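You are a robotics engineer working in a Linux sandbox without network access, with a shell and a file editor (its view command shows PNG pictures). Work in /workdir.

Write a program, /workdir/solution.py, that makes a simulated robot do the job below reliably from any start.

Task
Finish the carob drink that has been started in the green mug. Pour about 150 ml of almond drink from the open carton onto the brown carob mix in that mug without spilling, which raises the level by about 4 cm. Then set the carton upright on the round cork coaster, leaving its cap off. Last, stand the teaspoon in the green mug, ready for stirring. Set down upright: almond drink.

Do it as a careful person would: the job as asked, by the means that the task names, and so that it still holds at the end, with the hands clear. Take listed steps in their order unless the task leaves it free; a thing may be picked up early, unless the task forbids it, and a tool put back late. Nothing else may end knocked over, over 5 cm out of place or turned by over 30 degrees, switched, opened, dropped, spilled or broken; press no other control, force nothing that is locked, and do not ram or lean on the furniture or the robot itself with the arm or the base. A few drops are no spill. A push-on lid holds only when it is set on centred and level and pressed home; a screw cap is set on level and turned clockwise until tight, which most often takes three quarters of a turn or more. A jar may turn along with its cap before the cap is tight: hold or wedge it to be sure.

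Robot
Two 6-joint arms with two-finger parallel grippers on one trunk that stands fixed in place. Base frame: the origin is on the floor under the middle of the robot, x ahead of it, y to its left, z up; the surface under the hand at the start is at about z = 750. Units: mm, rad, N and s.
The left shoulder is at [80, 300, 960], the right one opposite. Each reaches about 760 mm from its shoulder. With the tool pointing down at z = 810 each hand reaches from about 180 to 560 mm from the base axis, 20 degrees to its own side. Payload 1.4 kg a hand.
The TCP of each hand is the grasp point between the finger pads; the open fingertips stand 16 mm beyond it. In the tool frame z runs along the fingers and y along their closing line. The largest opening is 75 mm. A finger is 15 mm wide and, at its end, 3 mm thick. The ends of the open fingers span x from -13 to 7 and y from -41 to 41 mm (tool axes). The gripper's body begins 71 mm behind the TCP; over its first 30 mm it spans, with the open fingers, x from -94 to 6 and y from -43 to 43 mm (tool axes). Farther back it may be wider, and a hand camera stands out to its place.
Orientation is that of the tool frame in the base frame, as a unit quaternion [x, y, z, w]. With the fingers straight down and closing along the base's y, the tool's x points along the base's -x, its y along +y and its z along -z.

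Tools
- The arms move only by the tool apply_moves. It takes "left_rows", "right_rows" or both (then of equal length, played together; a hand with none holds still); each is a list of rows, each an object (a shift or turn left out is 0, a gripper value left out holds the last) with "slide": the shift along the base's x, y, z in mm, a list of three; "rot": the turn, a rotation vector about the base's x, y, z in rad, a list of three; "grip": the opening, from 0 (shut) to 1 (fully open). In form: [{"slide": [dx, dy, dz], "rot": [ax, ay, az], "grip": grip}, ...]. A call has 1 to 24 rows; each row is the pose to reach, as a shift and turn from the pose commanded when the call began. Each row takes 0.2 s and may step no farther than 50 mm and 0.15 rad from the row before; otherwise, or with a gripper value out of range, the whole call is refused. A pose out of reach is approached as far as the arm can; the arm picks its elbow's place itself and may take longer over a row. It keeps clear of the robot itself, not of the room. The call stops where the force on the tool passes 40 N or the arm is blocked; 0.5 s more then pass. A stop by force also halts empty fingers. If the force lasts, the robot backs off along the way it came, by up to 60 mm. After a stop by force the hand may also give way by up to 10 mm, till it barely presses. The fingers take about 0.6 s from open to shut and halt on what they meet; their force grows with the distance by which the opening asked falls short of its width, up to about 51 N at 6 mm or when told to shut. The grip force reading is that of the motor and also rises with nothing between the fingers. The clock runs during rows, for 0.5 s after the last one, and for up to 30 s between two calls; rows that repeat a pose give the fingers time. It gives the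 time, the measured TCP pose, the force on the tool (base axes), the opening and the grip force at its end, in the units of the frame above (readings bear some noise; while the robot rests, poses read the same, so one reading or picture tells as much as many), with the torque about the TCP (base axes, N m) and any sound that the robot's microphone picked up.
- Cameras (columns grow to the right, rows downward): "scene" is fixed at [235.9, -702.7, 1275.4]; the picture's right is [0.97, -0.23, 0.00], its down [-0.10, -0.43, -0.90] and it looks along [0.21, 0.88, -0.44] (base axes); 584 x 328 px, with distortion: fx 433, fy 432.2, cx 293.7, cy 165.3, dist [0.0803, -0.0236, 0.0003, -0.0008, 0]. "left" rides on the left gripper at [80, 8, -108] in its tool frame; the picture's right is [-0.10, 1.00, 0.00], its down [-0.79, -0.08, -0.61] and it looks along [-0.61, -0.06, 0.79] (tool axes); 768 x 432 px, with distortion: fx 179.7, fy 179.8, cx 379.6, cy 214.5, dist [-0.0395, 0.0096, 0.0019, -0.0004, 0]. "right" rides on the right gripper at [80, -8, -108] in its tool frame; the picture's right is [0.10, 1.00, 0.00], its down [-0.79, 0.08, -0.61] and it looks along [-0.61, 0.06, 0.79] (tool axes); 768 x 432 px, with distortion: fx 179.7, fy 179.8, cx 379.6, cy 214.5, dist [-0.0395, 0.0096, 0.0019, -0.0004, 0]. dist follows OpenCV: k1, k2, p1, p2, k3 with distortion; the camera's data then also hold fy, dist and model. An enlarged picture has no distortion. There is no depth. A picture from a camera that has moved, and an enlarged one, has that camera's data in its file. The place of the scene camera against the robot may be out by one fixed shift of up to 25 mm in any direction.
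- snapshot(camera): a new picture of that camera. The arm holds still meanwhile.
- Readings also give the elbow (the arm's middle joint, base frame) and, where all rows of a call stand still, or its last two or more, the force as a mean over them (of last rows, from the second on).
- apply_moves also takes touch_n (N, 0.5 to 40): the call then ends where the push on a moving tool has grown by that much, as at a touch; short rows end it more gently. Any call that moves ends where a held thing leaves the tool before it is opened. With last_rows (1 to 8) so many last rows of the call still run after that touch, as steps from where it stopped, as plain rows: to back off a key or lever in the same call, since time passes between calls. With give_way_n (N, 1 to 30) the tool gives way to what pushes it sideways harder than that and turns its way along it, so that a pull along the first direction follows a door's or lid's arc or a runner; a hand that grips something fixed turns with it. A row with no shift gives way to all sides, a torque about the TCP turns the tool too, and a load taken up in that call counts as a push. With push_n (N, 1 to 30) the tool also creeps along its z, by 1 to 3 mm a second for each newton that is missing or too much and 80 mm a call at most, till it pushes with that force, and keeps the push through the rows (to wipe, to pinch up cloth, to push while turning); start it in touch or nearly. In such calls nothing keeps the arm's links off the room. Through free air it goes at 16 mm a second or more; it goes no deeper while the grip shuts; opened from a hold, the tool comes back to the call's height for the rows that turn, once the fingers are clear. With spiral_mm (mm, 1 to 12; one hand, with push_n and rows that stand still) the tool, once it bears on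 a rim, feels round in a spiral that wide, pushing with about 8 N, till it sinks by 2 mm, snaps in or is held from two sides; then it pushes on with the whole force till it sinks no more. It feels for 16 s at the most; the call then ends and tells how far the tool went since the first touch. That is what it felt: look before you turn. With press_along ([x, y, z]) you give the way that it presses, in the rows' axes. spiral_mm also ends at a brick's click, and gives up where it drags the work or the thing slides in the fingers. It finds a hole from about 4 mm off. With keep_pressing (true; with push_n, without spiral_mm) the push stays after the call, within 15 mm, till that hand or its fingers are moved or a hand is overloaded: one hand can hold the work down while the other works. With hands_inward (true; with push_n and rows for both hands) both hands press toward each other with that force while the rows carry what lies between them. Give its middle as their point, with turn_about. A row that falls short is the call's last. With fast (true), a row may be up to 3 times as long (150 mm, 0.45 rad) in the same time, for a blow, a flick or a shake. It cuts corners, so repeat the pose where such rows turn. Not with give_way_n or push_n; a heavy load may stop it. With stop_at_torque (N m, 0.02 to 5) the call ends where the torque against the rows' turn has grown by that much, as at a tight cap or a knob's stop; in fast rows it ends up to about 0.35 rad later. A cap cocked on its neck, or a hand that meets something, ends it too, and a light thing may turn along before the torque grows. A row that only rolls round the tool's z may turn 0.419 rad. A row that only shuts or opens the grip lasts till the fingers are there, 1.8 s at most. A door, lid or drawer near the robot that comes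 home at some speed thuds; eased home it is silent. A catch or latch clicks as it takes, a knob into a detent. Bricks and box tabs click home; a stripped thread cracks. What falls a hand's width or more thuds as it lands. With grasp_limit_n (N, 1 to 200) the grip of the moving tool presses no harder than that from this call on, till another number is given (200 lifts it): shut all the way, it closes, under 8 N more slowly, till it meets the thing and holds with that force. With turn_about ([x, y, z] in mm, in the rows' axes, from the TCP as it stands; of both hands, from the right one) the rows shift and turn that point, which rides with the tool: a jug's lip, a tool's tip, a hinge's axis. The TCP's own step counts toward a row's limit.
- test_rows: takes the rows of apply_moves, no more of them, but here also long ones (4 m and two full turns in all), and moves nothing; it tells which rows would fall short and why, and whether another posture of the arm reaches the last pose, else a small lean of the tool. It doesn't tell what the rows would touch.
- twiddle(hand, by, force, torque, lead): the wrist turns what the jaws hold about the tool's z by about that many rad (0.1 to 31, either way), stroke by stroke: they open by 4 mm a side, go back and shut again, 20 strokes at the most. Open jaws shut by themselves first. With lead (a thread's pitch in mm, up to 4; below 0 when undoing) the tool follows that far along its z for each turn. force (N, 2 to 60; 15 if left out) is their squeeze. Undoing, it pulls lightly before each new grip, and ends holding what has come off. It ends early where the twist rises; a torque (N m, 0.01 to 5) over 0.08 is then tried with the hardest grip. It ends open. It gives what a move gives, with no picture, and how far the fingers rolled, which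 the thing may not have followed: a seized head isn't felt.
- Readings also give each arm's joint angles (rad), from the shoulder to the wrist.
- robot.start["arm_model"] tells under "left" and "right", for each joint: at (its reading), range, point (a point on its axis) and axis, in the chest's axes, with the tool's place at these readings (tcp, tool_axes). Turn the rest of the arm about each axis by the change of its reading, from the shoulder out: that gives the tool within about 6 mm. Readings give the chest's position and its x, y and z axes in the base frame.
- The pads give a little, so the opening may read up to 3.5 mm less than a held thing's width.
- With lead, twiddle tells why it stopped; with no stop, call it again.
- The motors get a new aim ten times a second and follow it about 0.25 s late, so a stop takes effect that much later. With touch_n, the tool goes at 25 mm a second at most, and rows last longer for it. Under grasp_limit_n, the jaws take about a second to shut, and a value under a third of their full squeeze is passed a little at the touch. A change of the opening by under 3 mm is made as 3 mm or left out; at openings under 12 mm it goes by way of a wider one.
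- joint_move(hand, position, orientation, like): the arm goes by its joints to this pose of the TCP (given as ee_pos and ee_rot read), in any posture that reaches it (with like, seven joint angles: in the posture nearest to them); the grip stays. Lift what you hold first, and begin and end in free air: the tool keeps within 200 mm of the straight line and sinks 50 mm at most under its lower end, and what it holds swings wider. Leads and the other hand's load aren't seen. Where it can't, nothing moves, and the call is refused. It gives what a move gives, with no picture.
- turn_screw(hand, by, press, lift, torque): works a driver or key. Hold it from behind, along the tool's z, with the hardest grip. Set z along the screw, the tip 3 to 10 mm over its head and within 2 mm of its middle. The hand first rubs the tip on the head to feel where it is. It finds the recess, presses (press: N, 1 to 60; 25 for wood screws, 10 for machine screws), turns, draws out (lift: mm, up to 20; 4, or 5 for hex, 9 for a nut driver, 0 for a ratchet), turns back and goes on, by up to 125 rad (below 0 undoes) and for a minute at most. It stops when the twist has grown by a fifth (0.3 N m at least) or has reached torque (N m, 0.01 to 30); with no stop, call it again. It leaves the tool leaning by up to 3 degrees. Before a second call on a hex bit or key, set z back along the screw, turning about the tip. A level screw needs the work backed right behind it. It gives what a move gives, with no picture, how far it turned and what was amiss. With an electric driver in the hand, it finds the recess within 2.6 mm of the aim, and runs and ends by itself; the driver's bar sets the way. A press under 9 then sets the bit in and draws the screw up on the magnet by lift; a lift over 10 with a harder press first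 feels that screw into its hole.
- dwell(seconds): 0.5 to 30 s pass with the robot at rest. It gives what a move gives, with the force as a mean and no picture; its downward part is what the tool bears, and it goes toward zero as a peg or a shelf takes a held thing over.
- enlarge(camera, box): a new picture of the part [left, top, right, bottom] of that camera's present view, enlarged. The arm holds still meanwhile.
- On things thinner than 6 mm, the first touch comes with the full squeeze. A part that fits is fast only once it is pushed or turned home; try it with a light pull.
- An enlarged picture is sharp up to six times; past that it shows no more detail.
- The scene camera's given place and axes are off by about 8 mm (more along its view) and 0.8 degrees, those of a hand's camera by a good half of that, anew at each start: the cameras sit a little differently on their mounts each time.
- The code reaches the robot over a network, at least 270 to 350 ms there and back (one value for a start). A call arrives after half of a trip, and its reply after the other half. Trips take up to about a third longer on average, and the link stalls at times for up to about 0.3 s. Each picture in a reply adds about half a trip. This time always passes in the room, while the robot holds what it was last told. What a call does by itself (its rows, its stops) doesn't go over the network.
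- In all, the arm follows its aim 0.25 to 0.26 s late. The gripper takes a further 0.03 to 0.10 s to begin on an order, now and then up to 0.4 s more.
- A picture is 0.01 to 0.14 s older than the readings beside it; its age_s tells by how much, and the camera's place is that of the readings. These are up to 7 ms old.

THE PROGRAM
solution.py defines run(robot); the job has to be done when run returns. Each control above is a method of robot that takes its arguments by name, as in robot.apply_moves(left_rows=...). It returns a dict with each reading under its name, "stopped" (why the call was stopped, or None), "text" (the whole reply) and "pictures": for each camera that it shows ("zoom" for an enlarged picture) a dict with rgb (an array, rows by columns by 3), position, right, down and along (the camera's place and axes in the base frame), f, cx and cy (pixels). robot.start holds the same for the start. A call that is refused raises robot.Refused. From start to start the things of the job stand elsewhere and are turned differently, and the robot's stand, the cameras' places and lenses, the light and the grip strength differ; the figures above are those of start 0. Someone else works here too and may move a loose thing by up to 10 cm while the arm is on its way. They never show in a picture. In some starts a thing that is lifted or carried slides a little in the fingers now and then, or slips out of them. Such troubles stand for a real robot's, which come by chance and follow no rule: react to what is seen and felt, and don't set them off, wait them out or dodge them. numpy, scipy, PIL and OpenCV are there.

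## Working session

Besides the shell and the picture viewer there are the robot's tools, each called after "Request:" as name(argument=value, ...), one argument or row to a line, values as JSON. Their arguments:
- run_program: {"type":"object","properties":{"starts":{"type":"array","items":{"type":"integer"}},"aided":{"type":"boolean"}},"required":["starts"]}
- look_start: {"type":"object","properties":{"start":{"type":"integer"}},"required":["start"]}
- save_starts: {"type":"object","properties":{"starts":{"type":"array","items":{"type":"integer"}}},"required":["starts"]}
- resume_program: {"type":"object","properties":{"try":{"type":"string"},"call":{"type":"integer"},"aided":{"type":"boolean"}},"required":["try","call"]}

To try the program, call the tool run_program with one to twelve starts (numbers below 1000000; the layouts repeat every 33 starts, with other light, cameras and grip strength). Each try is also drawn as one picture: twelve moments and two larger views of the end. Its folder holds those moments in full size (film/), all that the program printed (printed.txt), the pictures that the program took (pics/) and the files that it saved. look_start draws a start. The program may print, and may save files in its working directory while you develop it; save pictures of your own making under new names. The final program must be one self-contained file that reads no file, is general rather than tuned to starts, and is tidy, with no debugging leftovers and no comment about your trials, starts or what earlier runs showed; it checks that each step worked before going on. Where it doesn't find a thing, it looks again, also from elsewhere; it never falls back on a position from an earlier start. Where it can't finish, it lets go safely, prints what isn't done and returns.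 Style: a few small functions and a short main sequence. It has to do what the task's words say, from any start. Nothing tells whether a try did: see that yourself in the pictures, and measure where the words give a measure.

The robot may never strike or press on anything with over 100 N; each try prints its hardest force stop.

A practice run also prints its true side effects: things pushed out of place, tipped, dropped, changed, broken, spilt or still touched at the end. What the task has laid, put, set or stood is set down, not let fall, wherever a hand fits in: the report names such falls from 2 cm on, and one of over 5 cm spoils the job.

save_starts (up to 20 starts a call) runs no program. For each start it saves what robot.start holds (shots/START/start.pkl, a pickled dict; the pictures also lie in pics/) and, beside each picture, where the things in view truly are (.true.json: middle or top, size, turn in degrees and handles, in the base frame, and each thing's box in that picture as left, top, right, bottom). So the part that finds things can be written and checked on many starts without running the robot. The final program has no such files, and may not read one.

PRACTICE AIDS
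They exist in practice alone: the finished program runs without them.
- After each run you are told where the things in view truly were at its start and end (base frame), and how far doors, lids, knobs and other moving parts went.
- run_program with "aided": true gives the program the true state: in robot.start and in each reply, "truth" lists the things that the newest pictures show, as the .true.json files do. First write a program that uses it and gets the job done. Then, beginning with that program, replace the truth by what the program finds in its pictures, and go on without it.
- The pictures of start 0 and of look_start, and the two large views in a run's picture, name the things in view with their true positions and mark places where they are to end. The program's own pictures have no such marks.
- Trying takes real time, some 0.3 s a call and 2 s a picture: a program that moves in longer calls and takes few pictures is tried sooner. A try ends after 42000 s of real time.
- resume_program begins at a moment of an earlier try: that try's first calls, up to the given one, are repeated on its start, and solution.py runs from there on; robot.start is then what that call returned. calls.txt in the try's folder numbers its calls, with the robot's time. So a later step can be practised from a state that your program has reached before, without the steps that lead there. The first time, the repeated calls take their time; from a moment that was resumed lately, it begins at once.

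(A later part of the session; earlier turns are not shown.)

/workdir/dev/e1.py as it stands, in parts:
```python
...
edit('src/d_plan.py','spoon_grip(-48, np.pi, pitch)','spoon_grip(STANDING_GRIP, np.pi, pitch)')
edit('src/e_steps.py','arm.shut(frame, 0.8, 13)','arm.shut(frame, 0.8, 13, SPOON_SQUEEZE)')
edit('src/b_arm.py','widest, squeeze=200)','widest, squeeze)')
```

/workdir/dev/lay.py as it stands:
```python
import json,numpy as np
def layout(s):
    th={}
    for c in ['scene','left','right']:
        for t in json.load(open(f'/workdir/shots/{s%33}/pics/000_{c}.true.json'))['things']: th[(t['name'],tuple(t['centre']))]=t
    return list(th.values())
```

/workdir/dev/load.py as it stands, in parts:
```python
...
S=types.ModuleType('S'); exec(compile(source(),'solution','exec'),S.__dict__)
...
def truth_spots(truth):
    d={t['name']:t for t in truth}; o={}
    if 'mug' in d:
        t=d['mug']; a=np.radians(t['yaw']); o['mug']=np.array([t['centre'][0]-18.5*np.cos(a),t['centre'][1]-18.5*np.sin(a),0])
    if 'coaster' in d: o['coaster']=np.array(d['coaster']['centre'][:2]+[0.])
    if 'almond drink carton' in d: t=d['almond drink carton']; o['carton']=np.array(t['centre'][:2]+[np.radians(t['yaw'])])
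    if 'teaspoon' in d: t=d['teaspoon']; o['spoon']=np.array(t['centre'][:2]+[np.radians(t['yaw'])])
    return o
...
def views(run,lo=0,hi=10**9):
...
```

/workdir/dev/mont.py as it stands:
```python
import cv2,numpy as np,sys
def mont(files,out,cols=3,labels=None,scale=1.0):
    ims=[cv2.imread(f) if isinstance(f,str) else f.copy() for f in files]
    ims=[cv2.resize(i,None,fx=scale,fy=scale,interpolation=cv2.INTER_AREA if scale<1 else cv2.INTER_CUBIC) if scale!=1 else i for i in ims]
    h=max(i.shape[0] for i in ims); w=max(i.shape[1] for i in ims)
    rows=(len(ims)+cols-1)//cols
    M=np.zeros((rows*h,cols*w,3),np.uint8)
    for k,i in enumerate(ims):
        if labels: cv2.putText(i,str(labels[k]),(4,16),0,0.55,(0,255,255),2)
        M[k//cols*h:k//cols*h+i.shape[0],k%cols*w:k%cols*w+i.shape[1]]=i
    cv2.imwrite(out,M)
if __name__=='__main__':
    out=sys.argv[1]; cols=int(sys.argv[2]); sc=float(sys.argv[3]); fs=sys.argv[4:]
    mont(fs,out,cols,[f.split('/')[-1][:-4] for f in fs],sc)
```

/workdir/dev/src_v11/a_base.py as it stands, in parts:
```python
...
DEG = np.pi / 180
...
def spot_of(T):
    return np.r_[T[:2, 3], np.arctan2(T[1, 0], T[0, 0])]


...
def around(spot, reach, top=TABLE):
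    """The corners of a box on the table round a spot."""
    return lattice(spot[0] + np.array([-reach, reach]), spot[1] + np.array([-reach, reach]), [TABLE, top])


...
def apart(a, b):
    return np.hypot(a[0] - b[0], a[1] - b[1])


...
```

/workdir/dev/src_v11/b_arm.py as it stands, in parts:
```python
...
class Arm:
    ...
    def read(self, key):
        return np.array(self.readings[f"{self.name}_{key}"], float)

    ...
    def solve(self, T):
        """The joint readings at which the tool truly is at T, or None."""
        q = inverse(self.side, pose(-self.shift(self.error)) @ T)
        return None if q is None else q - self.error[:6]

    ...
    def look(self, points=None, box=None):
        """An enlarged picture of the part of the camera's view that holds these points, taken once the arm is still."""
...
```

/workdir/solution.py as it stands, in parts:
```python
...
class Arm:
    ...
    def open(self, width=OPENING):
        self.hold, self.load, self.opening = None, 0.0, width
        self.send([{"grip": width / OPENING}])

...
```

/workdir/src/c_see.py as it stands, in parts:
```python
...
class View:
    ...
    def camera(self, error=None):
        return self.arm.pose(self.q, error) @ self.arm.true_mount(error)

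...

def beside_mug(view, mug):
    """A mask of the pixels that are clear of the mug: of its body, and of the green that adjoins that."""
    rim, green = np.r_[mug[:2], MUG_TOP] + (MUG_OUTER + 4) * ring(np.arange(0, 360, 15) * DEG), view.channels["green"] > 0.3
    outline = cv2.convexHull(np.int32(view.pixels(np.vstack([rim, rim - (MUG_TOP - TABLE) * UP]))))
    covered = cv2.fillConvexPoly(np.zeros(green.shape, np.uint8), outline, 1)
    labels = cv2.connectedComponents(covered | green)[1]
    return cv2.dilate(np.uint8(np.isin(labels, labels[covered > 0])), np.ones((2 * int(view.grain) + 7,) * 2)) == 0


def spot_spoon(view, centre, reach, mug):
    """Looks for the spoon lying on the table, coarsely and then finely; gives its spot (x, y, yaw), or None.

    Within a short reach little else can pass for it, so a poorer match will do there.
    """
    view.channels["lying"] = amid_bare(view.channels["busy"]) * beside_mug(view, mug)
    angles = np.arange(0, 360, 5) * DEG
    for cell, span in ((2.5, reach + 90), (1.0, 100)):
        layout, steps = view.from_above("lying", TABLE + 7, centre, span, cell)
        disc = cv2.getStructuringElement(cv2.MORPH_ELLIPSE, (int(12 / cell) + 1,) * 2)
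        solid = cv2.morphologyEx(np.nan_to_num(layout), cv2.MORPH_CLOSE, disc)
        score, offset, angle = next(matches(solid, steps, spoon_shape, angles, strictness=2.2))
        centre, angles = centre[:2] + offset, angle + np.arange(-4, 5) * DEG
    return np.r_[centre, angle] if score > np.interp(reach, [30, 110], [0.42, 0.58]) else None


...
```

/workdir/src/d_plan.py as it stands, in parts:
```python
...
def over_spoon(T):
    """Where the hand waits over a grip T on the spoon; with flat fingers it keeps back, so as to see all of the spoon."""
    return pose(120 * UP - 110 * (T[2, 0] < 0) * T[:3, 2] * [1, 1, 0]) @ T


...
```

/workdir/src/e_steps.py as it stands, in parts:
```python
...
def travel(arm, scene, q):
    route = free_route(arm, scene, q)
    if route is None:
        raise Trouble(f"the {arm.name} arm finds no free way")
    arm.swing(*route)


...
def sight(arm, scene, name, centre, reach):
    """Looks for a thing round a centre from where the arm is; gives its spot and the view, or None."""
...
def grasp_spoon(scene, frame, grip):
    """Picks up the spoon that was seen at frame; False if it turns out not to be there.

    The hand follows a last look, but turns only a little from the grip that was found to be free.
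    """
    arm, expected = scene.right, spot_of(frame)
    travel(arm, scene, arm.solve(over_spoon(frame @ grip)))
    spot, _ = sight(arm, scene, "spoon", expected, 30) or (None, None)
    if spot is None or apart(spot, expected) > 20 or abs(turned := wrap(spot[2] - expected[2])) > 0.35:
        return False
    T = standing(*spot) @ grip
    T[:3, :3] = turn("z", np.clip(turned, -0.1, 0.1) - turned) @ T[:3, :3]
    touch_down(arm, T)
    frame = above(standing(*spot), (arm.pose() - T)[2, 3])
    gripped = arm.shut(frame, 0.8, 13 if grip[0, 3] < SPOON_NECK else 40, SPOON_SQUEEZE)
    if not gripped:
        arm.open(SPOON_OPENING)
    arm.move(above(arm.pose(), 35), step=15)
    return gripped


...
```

```bash
cd /workdir/dev; cat > t9.py <<'E'
from load import *
from mont import mont
import cv2
np.set_printoptions(precision=2,suppress=True,linewidth=200)
V,P=views('067_start425',190,252)
ims=[]
true=np.array([484,-84,np.radians(-76)])
keep={}
for i in (195,202,209,216,231,238,245,252):
    if i not in V: continue
    v=V[i]; mug=v.p.spots['mug']; exp=v.p.spots['spoon']
    r=S.spot_spoon(v,exp,30,mug)
    print(i,exp,mug,r,v.camera()[:3,3])
    keep[i]=(v.lens if hasattr(v,'lens') else None)
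    ims.append(cv2.cvtColor(v.rgb if hasattr(v,'rgb') else P[i].r['pictures']['zoom']['rgb'],cv2.COLOR_RGB2BGR)); ims.append(cv2.cvtColor(np.uint8(255*v.channels['lying']),cv2.COLOR_GRAY2BGR))
mont(ims,'m.png',4,None,0.5)
print(sorted(V))
E
time python3 t9.py
```

```text
195 [487.   -82.5    4.87] [439.34 -48.     0.  ] [ 535.5  -151.      2.64] [465.02 -17.34 998.68]
202 [486.5  -84.     4.94] [439.34 -48.     0.  ] [ 535.5  -149.      2.67] [463.45 -23.99 999.71]
209 [486.5  -85.     4.89] [439.34 -48.     0.  ] [ 534.   -151.5     2.62] [466.25 -23.58 998.79]
216 [486.5 -84.5   4.9] [439.34 -48.     0.  ] [ 534.   -150.5     2.64] [464.77 -26.31 995.55]
231 [487.5  -84.5    4.87] [438.92 -47.68   0.  ] [480.5  -86.     4.99] [ 470.36  -42.66 1011.06]
252 [ 554.68 -151.68   -1.57] [438.92 -47.68   0.  ] [ 559.68 -148.18    4.82] [ 410.94 -194.83  975.59]
[191, 193, 195, 198, 200, 202, 205, 207, 209, 212, 214, 216, 224, 227, 229, 231, 252]
real	0m1.833s
user	0m1.813s
sys	0m0.189s
```

View /workdir/dev/m.png

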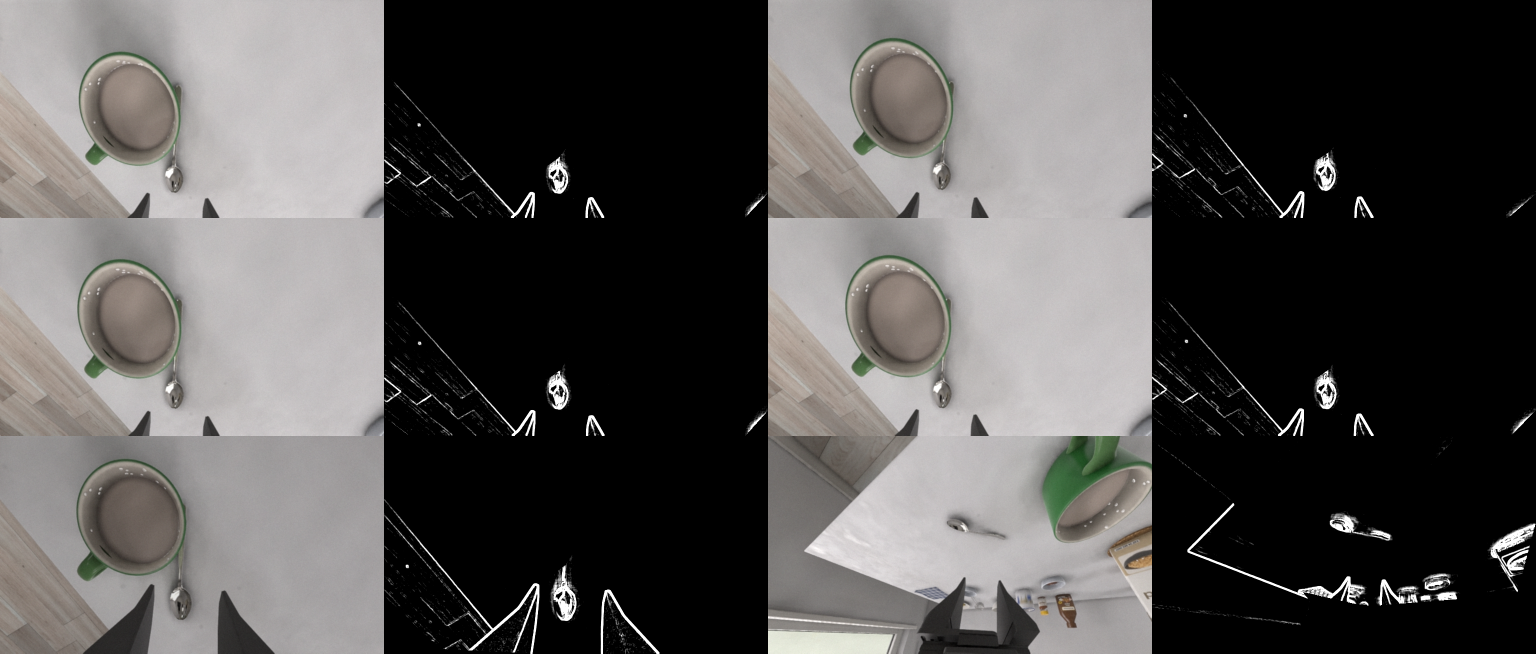

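```bash
cd /workdir; grep -n "def matches" -A32 solution.py; grep -n "def spoon_shape" -A14 solution.py; grep -n "def from_above" -B22 -A14 solution.py
```

```text
485:def matches(layout, steps, shape, angles, strictness=1.0):
486-    """The places where a shape fits into a layout from above, the best first: score, offset from the centre and angle."""
487-    cell = steps[1] - steps[0]
488-    span = np.arange(-(90 // cell), 90 // cell + 1) * cell
489-    x, y = np.meshgrid(span, span, indexing="ij")
490-    layout, scores = np.nan_to_num(layout).astype(np.float32), []
491-    for angle in angles:
492-        on, off = shape(x * np.cos(angle) + y * np.sin(angle), y * np.cos(angle) - x * np.sin(angle))
493-        scores.append(cv2.filter2D(layout, -1, (on / on.sum() - strictness * off / off.sum()).astype(np.float32),
494-                                   borderType=cv2.BORDER_REPLICATE))
495-    score = np.max(scores, axis=0)
496-    for _ in range(5):
497-        i, j = np.unravel_index(score.argmax(), score.shape)
498-        yield score[i, j], steps[[i, j]], angles[np.argmax([each[i, j] for each in scores])]
499-        score[np.hypot(steps[:, None] - steps[i], steps - steps[j]) < 35] = 0
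500-
501-
502-def mug_outline(eye):
503-    """Edges seen from `eye`, in the thing's own frame: points, their way along the edge and way into the colour."""
504-    out, towards = ring(np.arange(0, 360, 7.5) * DEG), unit(eye * [1, 1, 0])
505-    near, heights = out[out @ towards > 0.4], np.linspace(10, 85, 9)
506-    edges = [(near * 37.9 + 95 * UP, np.cross(UP, near), near), (near * 36.1 + 2 * UP, np.cross(UP, near), -near)]
507-    cosine = (36.0 + 0.035 * eye[2]) / np.hypot(eye[0], eye[1])
508-    for side in (-1, 1) if cosine < 0.6 else ():
509-        normal = turn("z", side * np.arccos(cosine)) @ towards
510-        edges.append((np.outer(36.0 + 0.035 * heights, normal) + np.outer(heights, UP), UP, -normal))
511-    return edges
512-
513-
514-def coaster_outline(eye):
515-    out = ring(np.arange(0, 360, 9) * DEG)
516-    heights = np.where(out @ eye > COASTER_RADIUS, 2.5, 5.6)
517-    return [(out * 48.4 + np.outer(heights, UP), np.cross(UP, out), -out)]
478:def spoon_shape(u, v):
479-    """The bowl lies on the +u side. The room beyond the two ends counts most, as an edge would run on there."""
480-    handle = np.maximum(abs(v) - np.interp(u, [-70, 26], [5, 2]), abs(u + 20) - 50)
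481-    outside = np.minimum(handle, 14.5 * (np.hypot((u - 48) / 22, v / 14.5) - 1))
482-    return outside < 0.8, (outside > 7) * (outside < 20) * np.where(abs(v) < 10, 7, 1)
483-
484-
485-def matches(layout, steps, shape, angles, strictness=1.0):
486-    """The places where a shape fits into a layout from above, the best first: score, offset from the centre and angle."""
487-    cell = steps[1] - steps[0]
488-    span = np.arange(-(90 // cell), 90 // cell + 1) * cell
489-    x, y = np.meshgrid(span, span, indexing="ij")
490-    layout, scores = np.nan_to_num(layout).astype(np.float32), []
491-    for angle in angles:
492-        on, off = shape(x * np.cos(angle) + y * np.sin(angle), y * np.cos(angle) - x * np.sin(angle))
431-        contrast = cv2.morphologyEx(light, cv2.MORPH_GRADIENT, np.ones((int(2 * self.grain) + 1,) * 2))
432-        self.channels = {"light": light, "pink": red + blue - 2 * green, "green": ramp(greenness, 0, 0.3),
433-                         "busy": ramp(contrast, 0.05, 0.17),
434-                         "cork": ramp(warm, 0.1, 0.6) * yellowish,
435-                         "beige": ramp(warm, 0.03, 0.3) * yellowish * (1 - cork)}
436-
437-    def camera(self, error=None):
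438-        return self.arm.pose(self.q, error) @ self.arm.true_mount(error)
439-
440-    def pixels(self, points):
441-        return project(self.camera(), self.lens, points)
442-
443-    def sample(self, channel, pixels):
444-        """Values of a channel at pixels, NaN outside the picture."""
445-        return map_coordinates(self.channels[channel], [pixels[..., 1], pixels[..., 0]], order=1, cval=np.nan)
446-
447-    def laid_out(self, channel, frame, reach, cell):
448-        """A channel laid out on a frame's xy plane, round its origin; also the steps of that grid."""
449-        steps = np.arange(-(reach // cell), reach // cell + 1) * cell
450-        x, y = np.meshgrid(steps, steps, indexing="ij")
451-        return self.sample(channel, self.pixels(place(frame, np.dstack([x, y, 0 * x])))), steps
452-
453:    def from_above(self, channel, z, centre, reach, cell):
454-        return self.laid_out(channel, standing(*centre[:2], z=z), reach, cell)
455-
456-
457-def mug_shape(u, v):
458-    """The opening from above, with the green wall showing on the +u side. Gives masks: colour, no colour."""
459-    r = np.hypot(u, v)
460-    return (r > 40) & (r < 51) & (u > 28), (r < 33) | ((r > 44) & (r < 54) & (u < 0))
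461-
462-
463-def coaster_shape(u, v):
464-    r = np.hypot(u, v)
465-    return r < 46, (r > 55) & (r < 66)
466-
467-
```

```bash
cd /workdir; ls runs/065_start425 runs/065_start425/film; cat runs/065_start425/printed.txt; sed -n 135,165p runs/065_start425/calls.txt | cut -c1-260; grep -n "def shut" -A26 solution.py; grep -n "SPOON" solution.py | head -20
```

```text
runs/065_start425:
calls.txt
film
film.png
pics
printed.txt
solution.py

runs/065_start425/film:
00_0s.png
01_29s.png
02_79s.png
03_101s.png
04_129s.png
05_165s.png
06_236s.png
07_292s.png
08_366s.png
09_455s.png
10_626s.png
11_708s.png
stand_spoon: the right hand lost what it held
stand_spoon: the right hand lost what it held
stand_spoon: the spoon could not be gripped
stand_spoon: no way was found to grip the spoon
stand_spoon: no way was found to grip the spoon
stand_spoon: no way was found to grip the spoon
stand_spoon: no way was found to grip the spoon
stand_spoon: no way was found to grip the spoon
stand_spoon: no way was found to grip the spoon
stand_spoon: no way was found to grip the spoon
Not done: standing the spoon in the mug
135 227.2 s enlarge
136 229.6 s apply_moves
137 229.9 s enlarge
138 235.7 s apply_moves
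139 236.1 s enlarge
140 238.6 s apply_moves
141 239.8 s apply_moves
142 241.0 s apply_moves
143 242.2 s apply_moves
144 243.4 s apply_moves
145 244.6 s apply_moves
146 245.8 s apply_moves
147 247.2 s apply_moves
148 248.8 s apply_moves
149 250.6 s apply_moves
150 254.9 s apply_moves
151 255.2 s enlarge
152 257.8 s apply_moves
153 262.3 s apply_moves
154 266.4 s apply_moves
155 267.6 s apply_moves
156 268.8 s apply_moves
157 271.4 s apply_moves
158 272.6 s apply_moves
159 275.7 s apply_moves
160 276.1 s enlarge
161 277.3 s apply_moves
162 279.6 s apply_moves
163 279.9 s enlarge
164 282.5 s apply_moves
165 282.8 s enlarge
366:    def shut(self, frame, narrowest, widest, squeeze):
367-        """Shuts the fingers on a thing that rests at frame; tells by their opening whether they hold it."""
368-        self.send([{"grip": 0.0}], grasp_limit_n=squeeze)
369-        if not narrowest < self.read("grip_width") < widest:
370-            return False
371-        self.hold = square(np.linalg.inv(frame) @ self.pose())
372-        self.taken_at = standing(*spot_of(self.held_pose()), frame[2, 3])
373-        return True
374-
375-    def look(self, points=None, box=None):
376-        """An enlarged picture of the part of the camera's view that holds these points, taken once the arm is still."""
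377-        size = np.array(self.lens["rgb"].shape[1::-1])
378-        if box is None:
379-            pixels = project(self.pose() @ self.true_mount(), self.lens, points)
380-            low, high = np.clip(pixels.min(0) - 10, 0, size - 40), np.clip(pixels.max(0) + 10, 40, size)
381-            box = [*low, *high]
382-        for _ in range(3):
383-            picture = self.robot.enlarge(camera=self.name, box=[int(edge) for edge in box])["pictures"]["zoom"]
384-            if np.linalg.norm(picture["position"] - (self.read_pose() @ self.mount)[:3, 3]) < 2.2:
385-                break
386-            self.readings.update(self.robot.dwell(seconds=0.5))
387-        return View(self, picture, box)
388-
389-
390-def square(hold):
391-    """A hold as the fingers leave it once shut: the thing's y axis lies along their closing line, through the TCP."""
392-    squaring, _ = Rotation.align_vectors([0, 1, 0], hold[:3, 1] * np.sign(hold[1, 1]))
26:SPOON_TIP, SPOON_NECK = np.array([70.0, 0.0, 12.0]), 26.0  # from the spoon's middle
39:CARTON_SQUEEZE, SPOON_SQUEEZE = 24, 200  # N
60:OPENING, SPOON_OPENING = 75.0, 46.0
848:SPOON_POINTS = lattice([-60, -20, 20, 60], [0], [0])
1074:            room = bare(place(frame, SPOON_POINTS)).min()
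1092:        room = bare(place(frame @ grip @ np.linalg.inv(hold), SPOON_POINTS)).min()
1102:    return pose(np.r_[mug[:2], TABLE + 9] - 9 * ring(np.array(heading)) - R @ SPOON_TIP, R)
1518:    gripped = arm.shut(frame, 0.8, 13 if grip[0, 3] < SPOON_NECK else 40, SPOON_SQUEEZE)
1520:        arm.open(SPOON_OPENING)
1533:    arm.open(SPOON_OPENING)
1545:    arm.open(SPOON_OPENING)
1588:    miss = bowl[np.argsort(bowl[:, 2])[:15]].mean(0) - place(right.held_pose(), SPOON_TIP)
1649:        right.open(SPOON_OPENING)
```

```bash
cd /workdir; for r in runs/06[3-5]_start4*; do python3 - $r <<'E'
import sys
L=[l.split() for l in open(sys.argv[1]+'/calls.txt') if l[0].isdigit()]
t=[float(l[1]) for l in L]; s=''.join('E' if l[3]=='enlarge' else 'd' if l[3]=='dwell' else ('.' if t[i]-t[i-1]<1.33 else 'm') for i,l in enumerate(L))
print(sys.argv[1][5:],s[-75:] if len(s)<230 else s[95:170])
E
done; sed -n 1010,1105p solution.py
```

```text
064_start410 mEEmEEmEmEmEmEmEmEmEmEmEmEmEmEmEmEmEdEmEEmEEmEmEmEmEmEmEmEmEmEmEdEmEmEmEEmE
064_start418 EmmEmEEmmEEmEmEmmEEmmmEm.Emm.mEmmmEEmEEmEmEmEmEmEmEmEmEmEmEEEmEEEmEEmEEmEmE
065_start421 mEmEmEmEmEEmmmEmmEmmEmmEmEmEm......mmmm...mmmEmEmEm.......mmmEmmmEmEm..mmEm
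065_start422 mEmEmEEm.mEmmEmmEmmEmEmEm......mmmm.......mmmEmEmEm......mmmmEmmmEmEm..mmEm
065_start423 EmmEmEmEm.....mmmmmEmEmEm......mmmm.......mmmEmEm.Em.....mmmmEmmmEmEm..mmEm
065_start425 mEEmmmEmmEmmEmmEmEmEm......mmm.mmm.mE.mEmEmEm......mmmmEmmm..m.mE.mEmEmEmEm
065_start426 mEmEmEEmmmEmmEmmEmmEmEmEm........mmm......mmmEmEmEm......mmmmEmm.EmEm..mmEm
065_start427 mEmEmEmEmEmEmEEEEEmEmEmEEEmEmEmEEmmmEmmEmmEmmEmEm.Em.....mmmmEmmmEmEm..mmEm
065_start428 mEmEm......mmm.mmm.mEmmEmEmEm......mmmmm....mmEmEmEm....m.mmmmEmmEmEm..mmEm
065_start429 EmEmEmEmEmEmEEEEmEmEEmEmEEEmEmEEm.mEmmEmmEmmEmEmEm.......mmmmEmmmEmEm..mmEm
065_start430 Em......mmmm........mmEmEmEm..m...mm..mm.mE.mEmEmEm......mmmmEmmmEmEm..mmEm
065_start431 EmEEmEmEmEEmmmEmmEmmE.mEmEmEm.....mmmm..m....mmEmEmEm..m..mmmmEmmEmEm..mmEm
065_start432 EmEmEmEmEmEmEEmEEmEEEEEEmEmEmEmEEm.mEmmEmmEmmEmEmEm......mmmmEmm.EmEm..mmEm
065_start433 EmEEmEEEEmEEmEmEEmEmEmEmEEmmmEmmEmmEmEmEmmEmEmEmEmEm.m....mmmmEmmEmEm..mmEm


def pour_headings(scene):
    """Headings of the held carton with which it can be tipped over the mug: (merit, heading)."""
    arm, mug = scene.left, scene.spots["mug"]
    for heading in np.arange(-120, 80, 5) * DEG:
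        poses = [pour_pose(mug, arm.hold, heading, tilt) for tilt in np.linspace(LAST_TILT, 0, 7)]
        comfort = min(arm.margin(T, arm.load) for T in poses)
        if comfort > 0:
            droop = max(arm.droop(T, arm.load) for T in poses[:4]) - 0.8 * MOST_DROOP
            yield min(comfort, 0.2) - 2.5 * max(droop, 0) - 0.02 * abs(heading - bearing(arm.shoulder, mug)), heading


def coaster_frames(scene):
    """Poses in which the held carton can be set on the coaster: (merit, frame)."""
    arm, (x, y, _) = scene.left, scene.spots["coaster"]
    for change in np.arange(-90, 91, 10) * DEG:
        frame = standing(x, y, bearing(arm.shoulder, (x, y)) + change, COASTER_TOP)
        comfort = grip_ease(scene, frame, arm.hold, arm.load)
        if comfort > 0.02:
            droop = arm.droop(frame @ arm.hold, arm.load) - MOST_DROOP
            yield min(comfort, 0.2) - 2 * max(droop, 0) - 0.05 * abs(change), frame


def spoon_grip(along, heading, pitch):
    """The TCP in the spoon's frame when the fingertips stand on the table on either side of the handle."""
    R = pointing(heading, pitch)
    lowest = min(([7, 0, 16], [-8, 0, 16]), key=lambda corner: (R @ corner)[2])
    return pose([along, 0, 0] - R @ lowest, R)


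def over_spoon(T):
    """Where the hand waits over a grip T on the spoon; with flat fingers it keeps back, so as to see all of the spoon."""
    return pose(120 * UP - 110 * (T[2, 0] < 0) * T[:3, 2] * [1, 1, 0]) @ T


def spoon_ease(scene, frame, grip, slack=0.0):
    T = frame @ grip
    return scene.ease(scene.right, [above(T, -8), above(T, 60), over_spoon(T)], ignore=["table"], slack=slack)


def standing_grips(scene, spot):
    """Grips on the handle's end with the camera on the bowl's side, fit to stand the spoon up: (merit, frame, grip)."""
    for pitch in np.array([100, 110, 120]) * DEG:
        grip = spoon_grip(STANDING_GRIP, np.pi, pitch)
        comfort = spoon_ease(scene, standing(*spot), grip)
        if comfort > 0.05:
            yield min(comfort, 0.2) - 0.2 * (pitch - 100 * DEG), standing(*spot), grip


def spoon_lays(scene, spot, bare):
    """Frames on the bare table where the spoon would lie better: (merit, frame).

    There it offers a standing grip, or else lies nearer the arm or is no longer close by the mug.
    """
    shoulder, mug = scene.right.shoulder, scene.spots["mug"]
    for shift, way in [(0, 0), *lattice([45, 95, 150], np.arange(0, 360, 45) * DEG)]:
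        path = np.r_[spot[:2], 0] + np.outer(np.linspace(min(shift, 30), shift, 25), ring(np.array(way)))
        middle = path[-1]
        nearer = apart(spot, shoulder) - apart(middle, shoulder)
        if nearer < -40 or bare(path).min() < 22:
            continue
        for yaw in np.arange(0, 360, 15) * DEG:
            frame = standing(middle[0], middle[1], yaw)
            room = bare(place(frame, SPOON_POINTS)).min()
            if room > 25:
                offer = max((merit for merit, _, _ in standing_grips(scene, (middle[0], middle[1], yaw))), default=0)
                if offer > 0.11 or nearer > 40 or apart(spot, mug) < 120 < apart(middle, mug) - 15:
                    yield offer + min(room, 50) / 500 + (nearer - 1.2 * shift) / 4000, frame


def relaying_grips(scene, spot, bare):
    """Grips with which the spoon can be laid better: (merit, frame, grip, new frame).

    Fingers that come askew turn the spoon as they shut, for which it needs room. The balls round the hand are generous,
    so the grips of last resort are allowed some slack.
    """
    frame, lays = standing(*spot), sorted(spoon_lays(scene, spot, bare), key=lambda lay: -lay[0])
    angles = lattice([0, 180], [48, 60, 75, 90, 105, 120], [0, -15, 15, -30, 30, -42, 42]) * DEG
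    for (rank, along), (heading, pitch, askew) in itertools.product(enumerate(RELAYING_GRIPS), angles):
        grip = spoon_grip(along, heading + askew, pitch)
        comfort, hold = min(spoon_ease(scene, frame, grip, 10 if rank else 0), 0.15), square(grip)
        room = bare(place(frame @ grip @ np.linalg.inv(hold), SPOON_POINTS)).min()
        for merit, lay in lays if comfort > 0.05 and (room > 15 or not askew) else ():
            if spoon_ease(scene, lay, hold) > 0.08:
                yield merit + comfort - rank - 0.2 * abs(askew) - 0.1 * abs(pitch - np.pi / 2), frame, grip, lay
                break


def spoon_in_mug(mug, heading):
    """The spoon's frame when it stands on the bottom of the mug, leaning a little along a heading."""
    R = turn("z", heading) @ turn("y", 10 * DEG) @ turn("z", np.pi) @ turn("y", np.pi / 2)
    return pose(np.r_[mug[:2], TABLE + 9] - 9 * ring(np.array(heading)) - R @ SPOON_TIP, R)


def backed_off(T):
```

```bash
cd /workdir; python3 - <<'E'
import re
p='src/c_see.py'; s=open(p).read()
s=s.replace('def spot_spoon(view, centre, reach, mug):','def spot_spoon(view, centre, reach, mug, angles=np.arange(0, 360, 5) * DEG):')
s=s.replace('''beside_mug(view, mug)
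    angles = np.arange(0, 360, 5) * DEG
''','''beside_mug(view, mug)
''')
open(p,'w').write(s)
p='src/e_steps.py'; s=open(p).read()
old='''    arm, expected = scene.right, spot_of(frame)
    travel(arm, scene, arm.solve(over_spoon(frame @ grip)))
    spot, _ = sight(arm, scene, "spoon", expected, 30) or (None, None)
'''
new='''    arm, expected, mug = scene.right, spot_of(frame), scene.spots["mug"]
    travel(arm, scene, arm.solve(over_spoon(frame @ grip)))
    doubt = 10 if apart(expected, mug) < 90 else 180  # degrees; the mug may hide the handle, which shows the direction
    spot = spot_spoon(arm.look(around(expected, 90)), expected, 30, mug, expected[2] + np.arange(-doubt, doubt + 1, 5) * DEG)
'''
assert old in s
s=s.replace(old,new); open(p,'w').write(s)
E
cd dev; cat > t9.py <<'E'
from load import *
np.set_printoptions(precision=2,suppress=True,linewidth=200)
V,P=views('067_start425',190,252)
m=S.matches
def mm(*a,**k):
    for r in m(*a,**k): mm.s=r[0]; yield r
S.matches=mm
for i in (195,202,209,216,231,252):
    v=V[i]; mug=v.p.spots['mug']; exp=v.p.spots['spoon']; d=10 if S.apart(exp,mug)<90 else 180
    r=S.spot_spoon(v,exp,30,mug,exp[2]+np.arange(-d,d+1,5)*S.DEG)
    print(i,exp,d,r,mm.s)
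import itertools
ds=[]
for s in range(33):
    t=truth_spots(layout(s)); ds.append(S.apart(t['mug'],t['spoon']))
print(np.sort(ds).round())
E
python3 t9.py
```

```text
195 [487.   -82.5    4.87] 10 [482.5  -87.5    4.97] 0.54503113
202 [486.5  -84.     4.94] 10 [482.   -87.5    4.97] 0.5615007
209 [486.5  -85.     4.89] 10 [481.5  -87.5    4.97] 0.56132555
216 [486.5 -84.5   4.9] 10 [481.5  -87.     4.97] 0.555766
231 [487.5  -84.5    4.87] 10 [480.5  -85.5    4.99] 0.5743856
252 [ 554.68 -151.68   -1.57] 180 [ 559.68 -148.18   -1.47] 0.7735961
[126. 136. 156. 156. 157. 162. 164. 177. 187. 188. 188. 198. 200. 214. 214. 222. 228. 233. 235. 239. 251. 255. 259. 260. 273. 275. 277. 281. 290. 305. 325. 332. 335.]
```

```bash
cd /workdir; cat src/[a-y]_*.py > solution.py; python3 dev/lint.py solution.py | grep -v "unused local"; awk 'length>125' solution.py; python3 -c "import solution"; mkdir -p dev/src_v12; cp src/*.py dev/src_v12/; grep -n "open(" solution.py | grep -v "\.open("
```

```text
lines 1687 prints 7 open( 1
362:    def open(self, width=OPENING):
```

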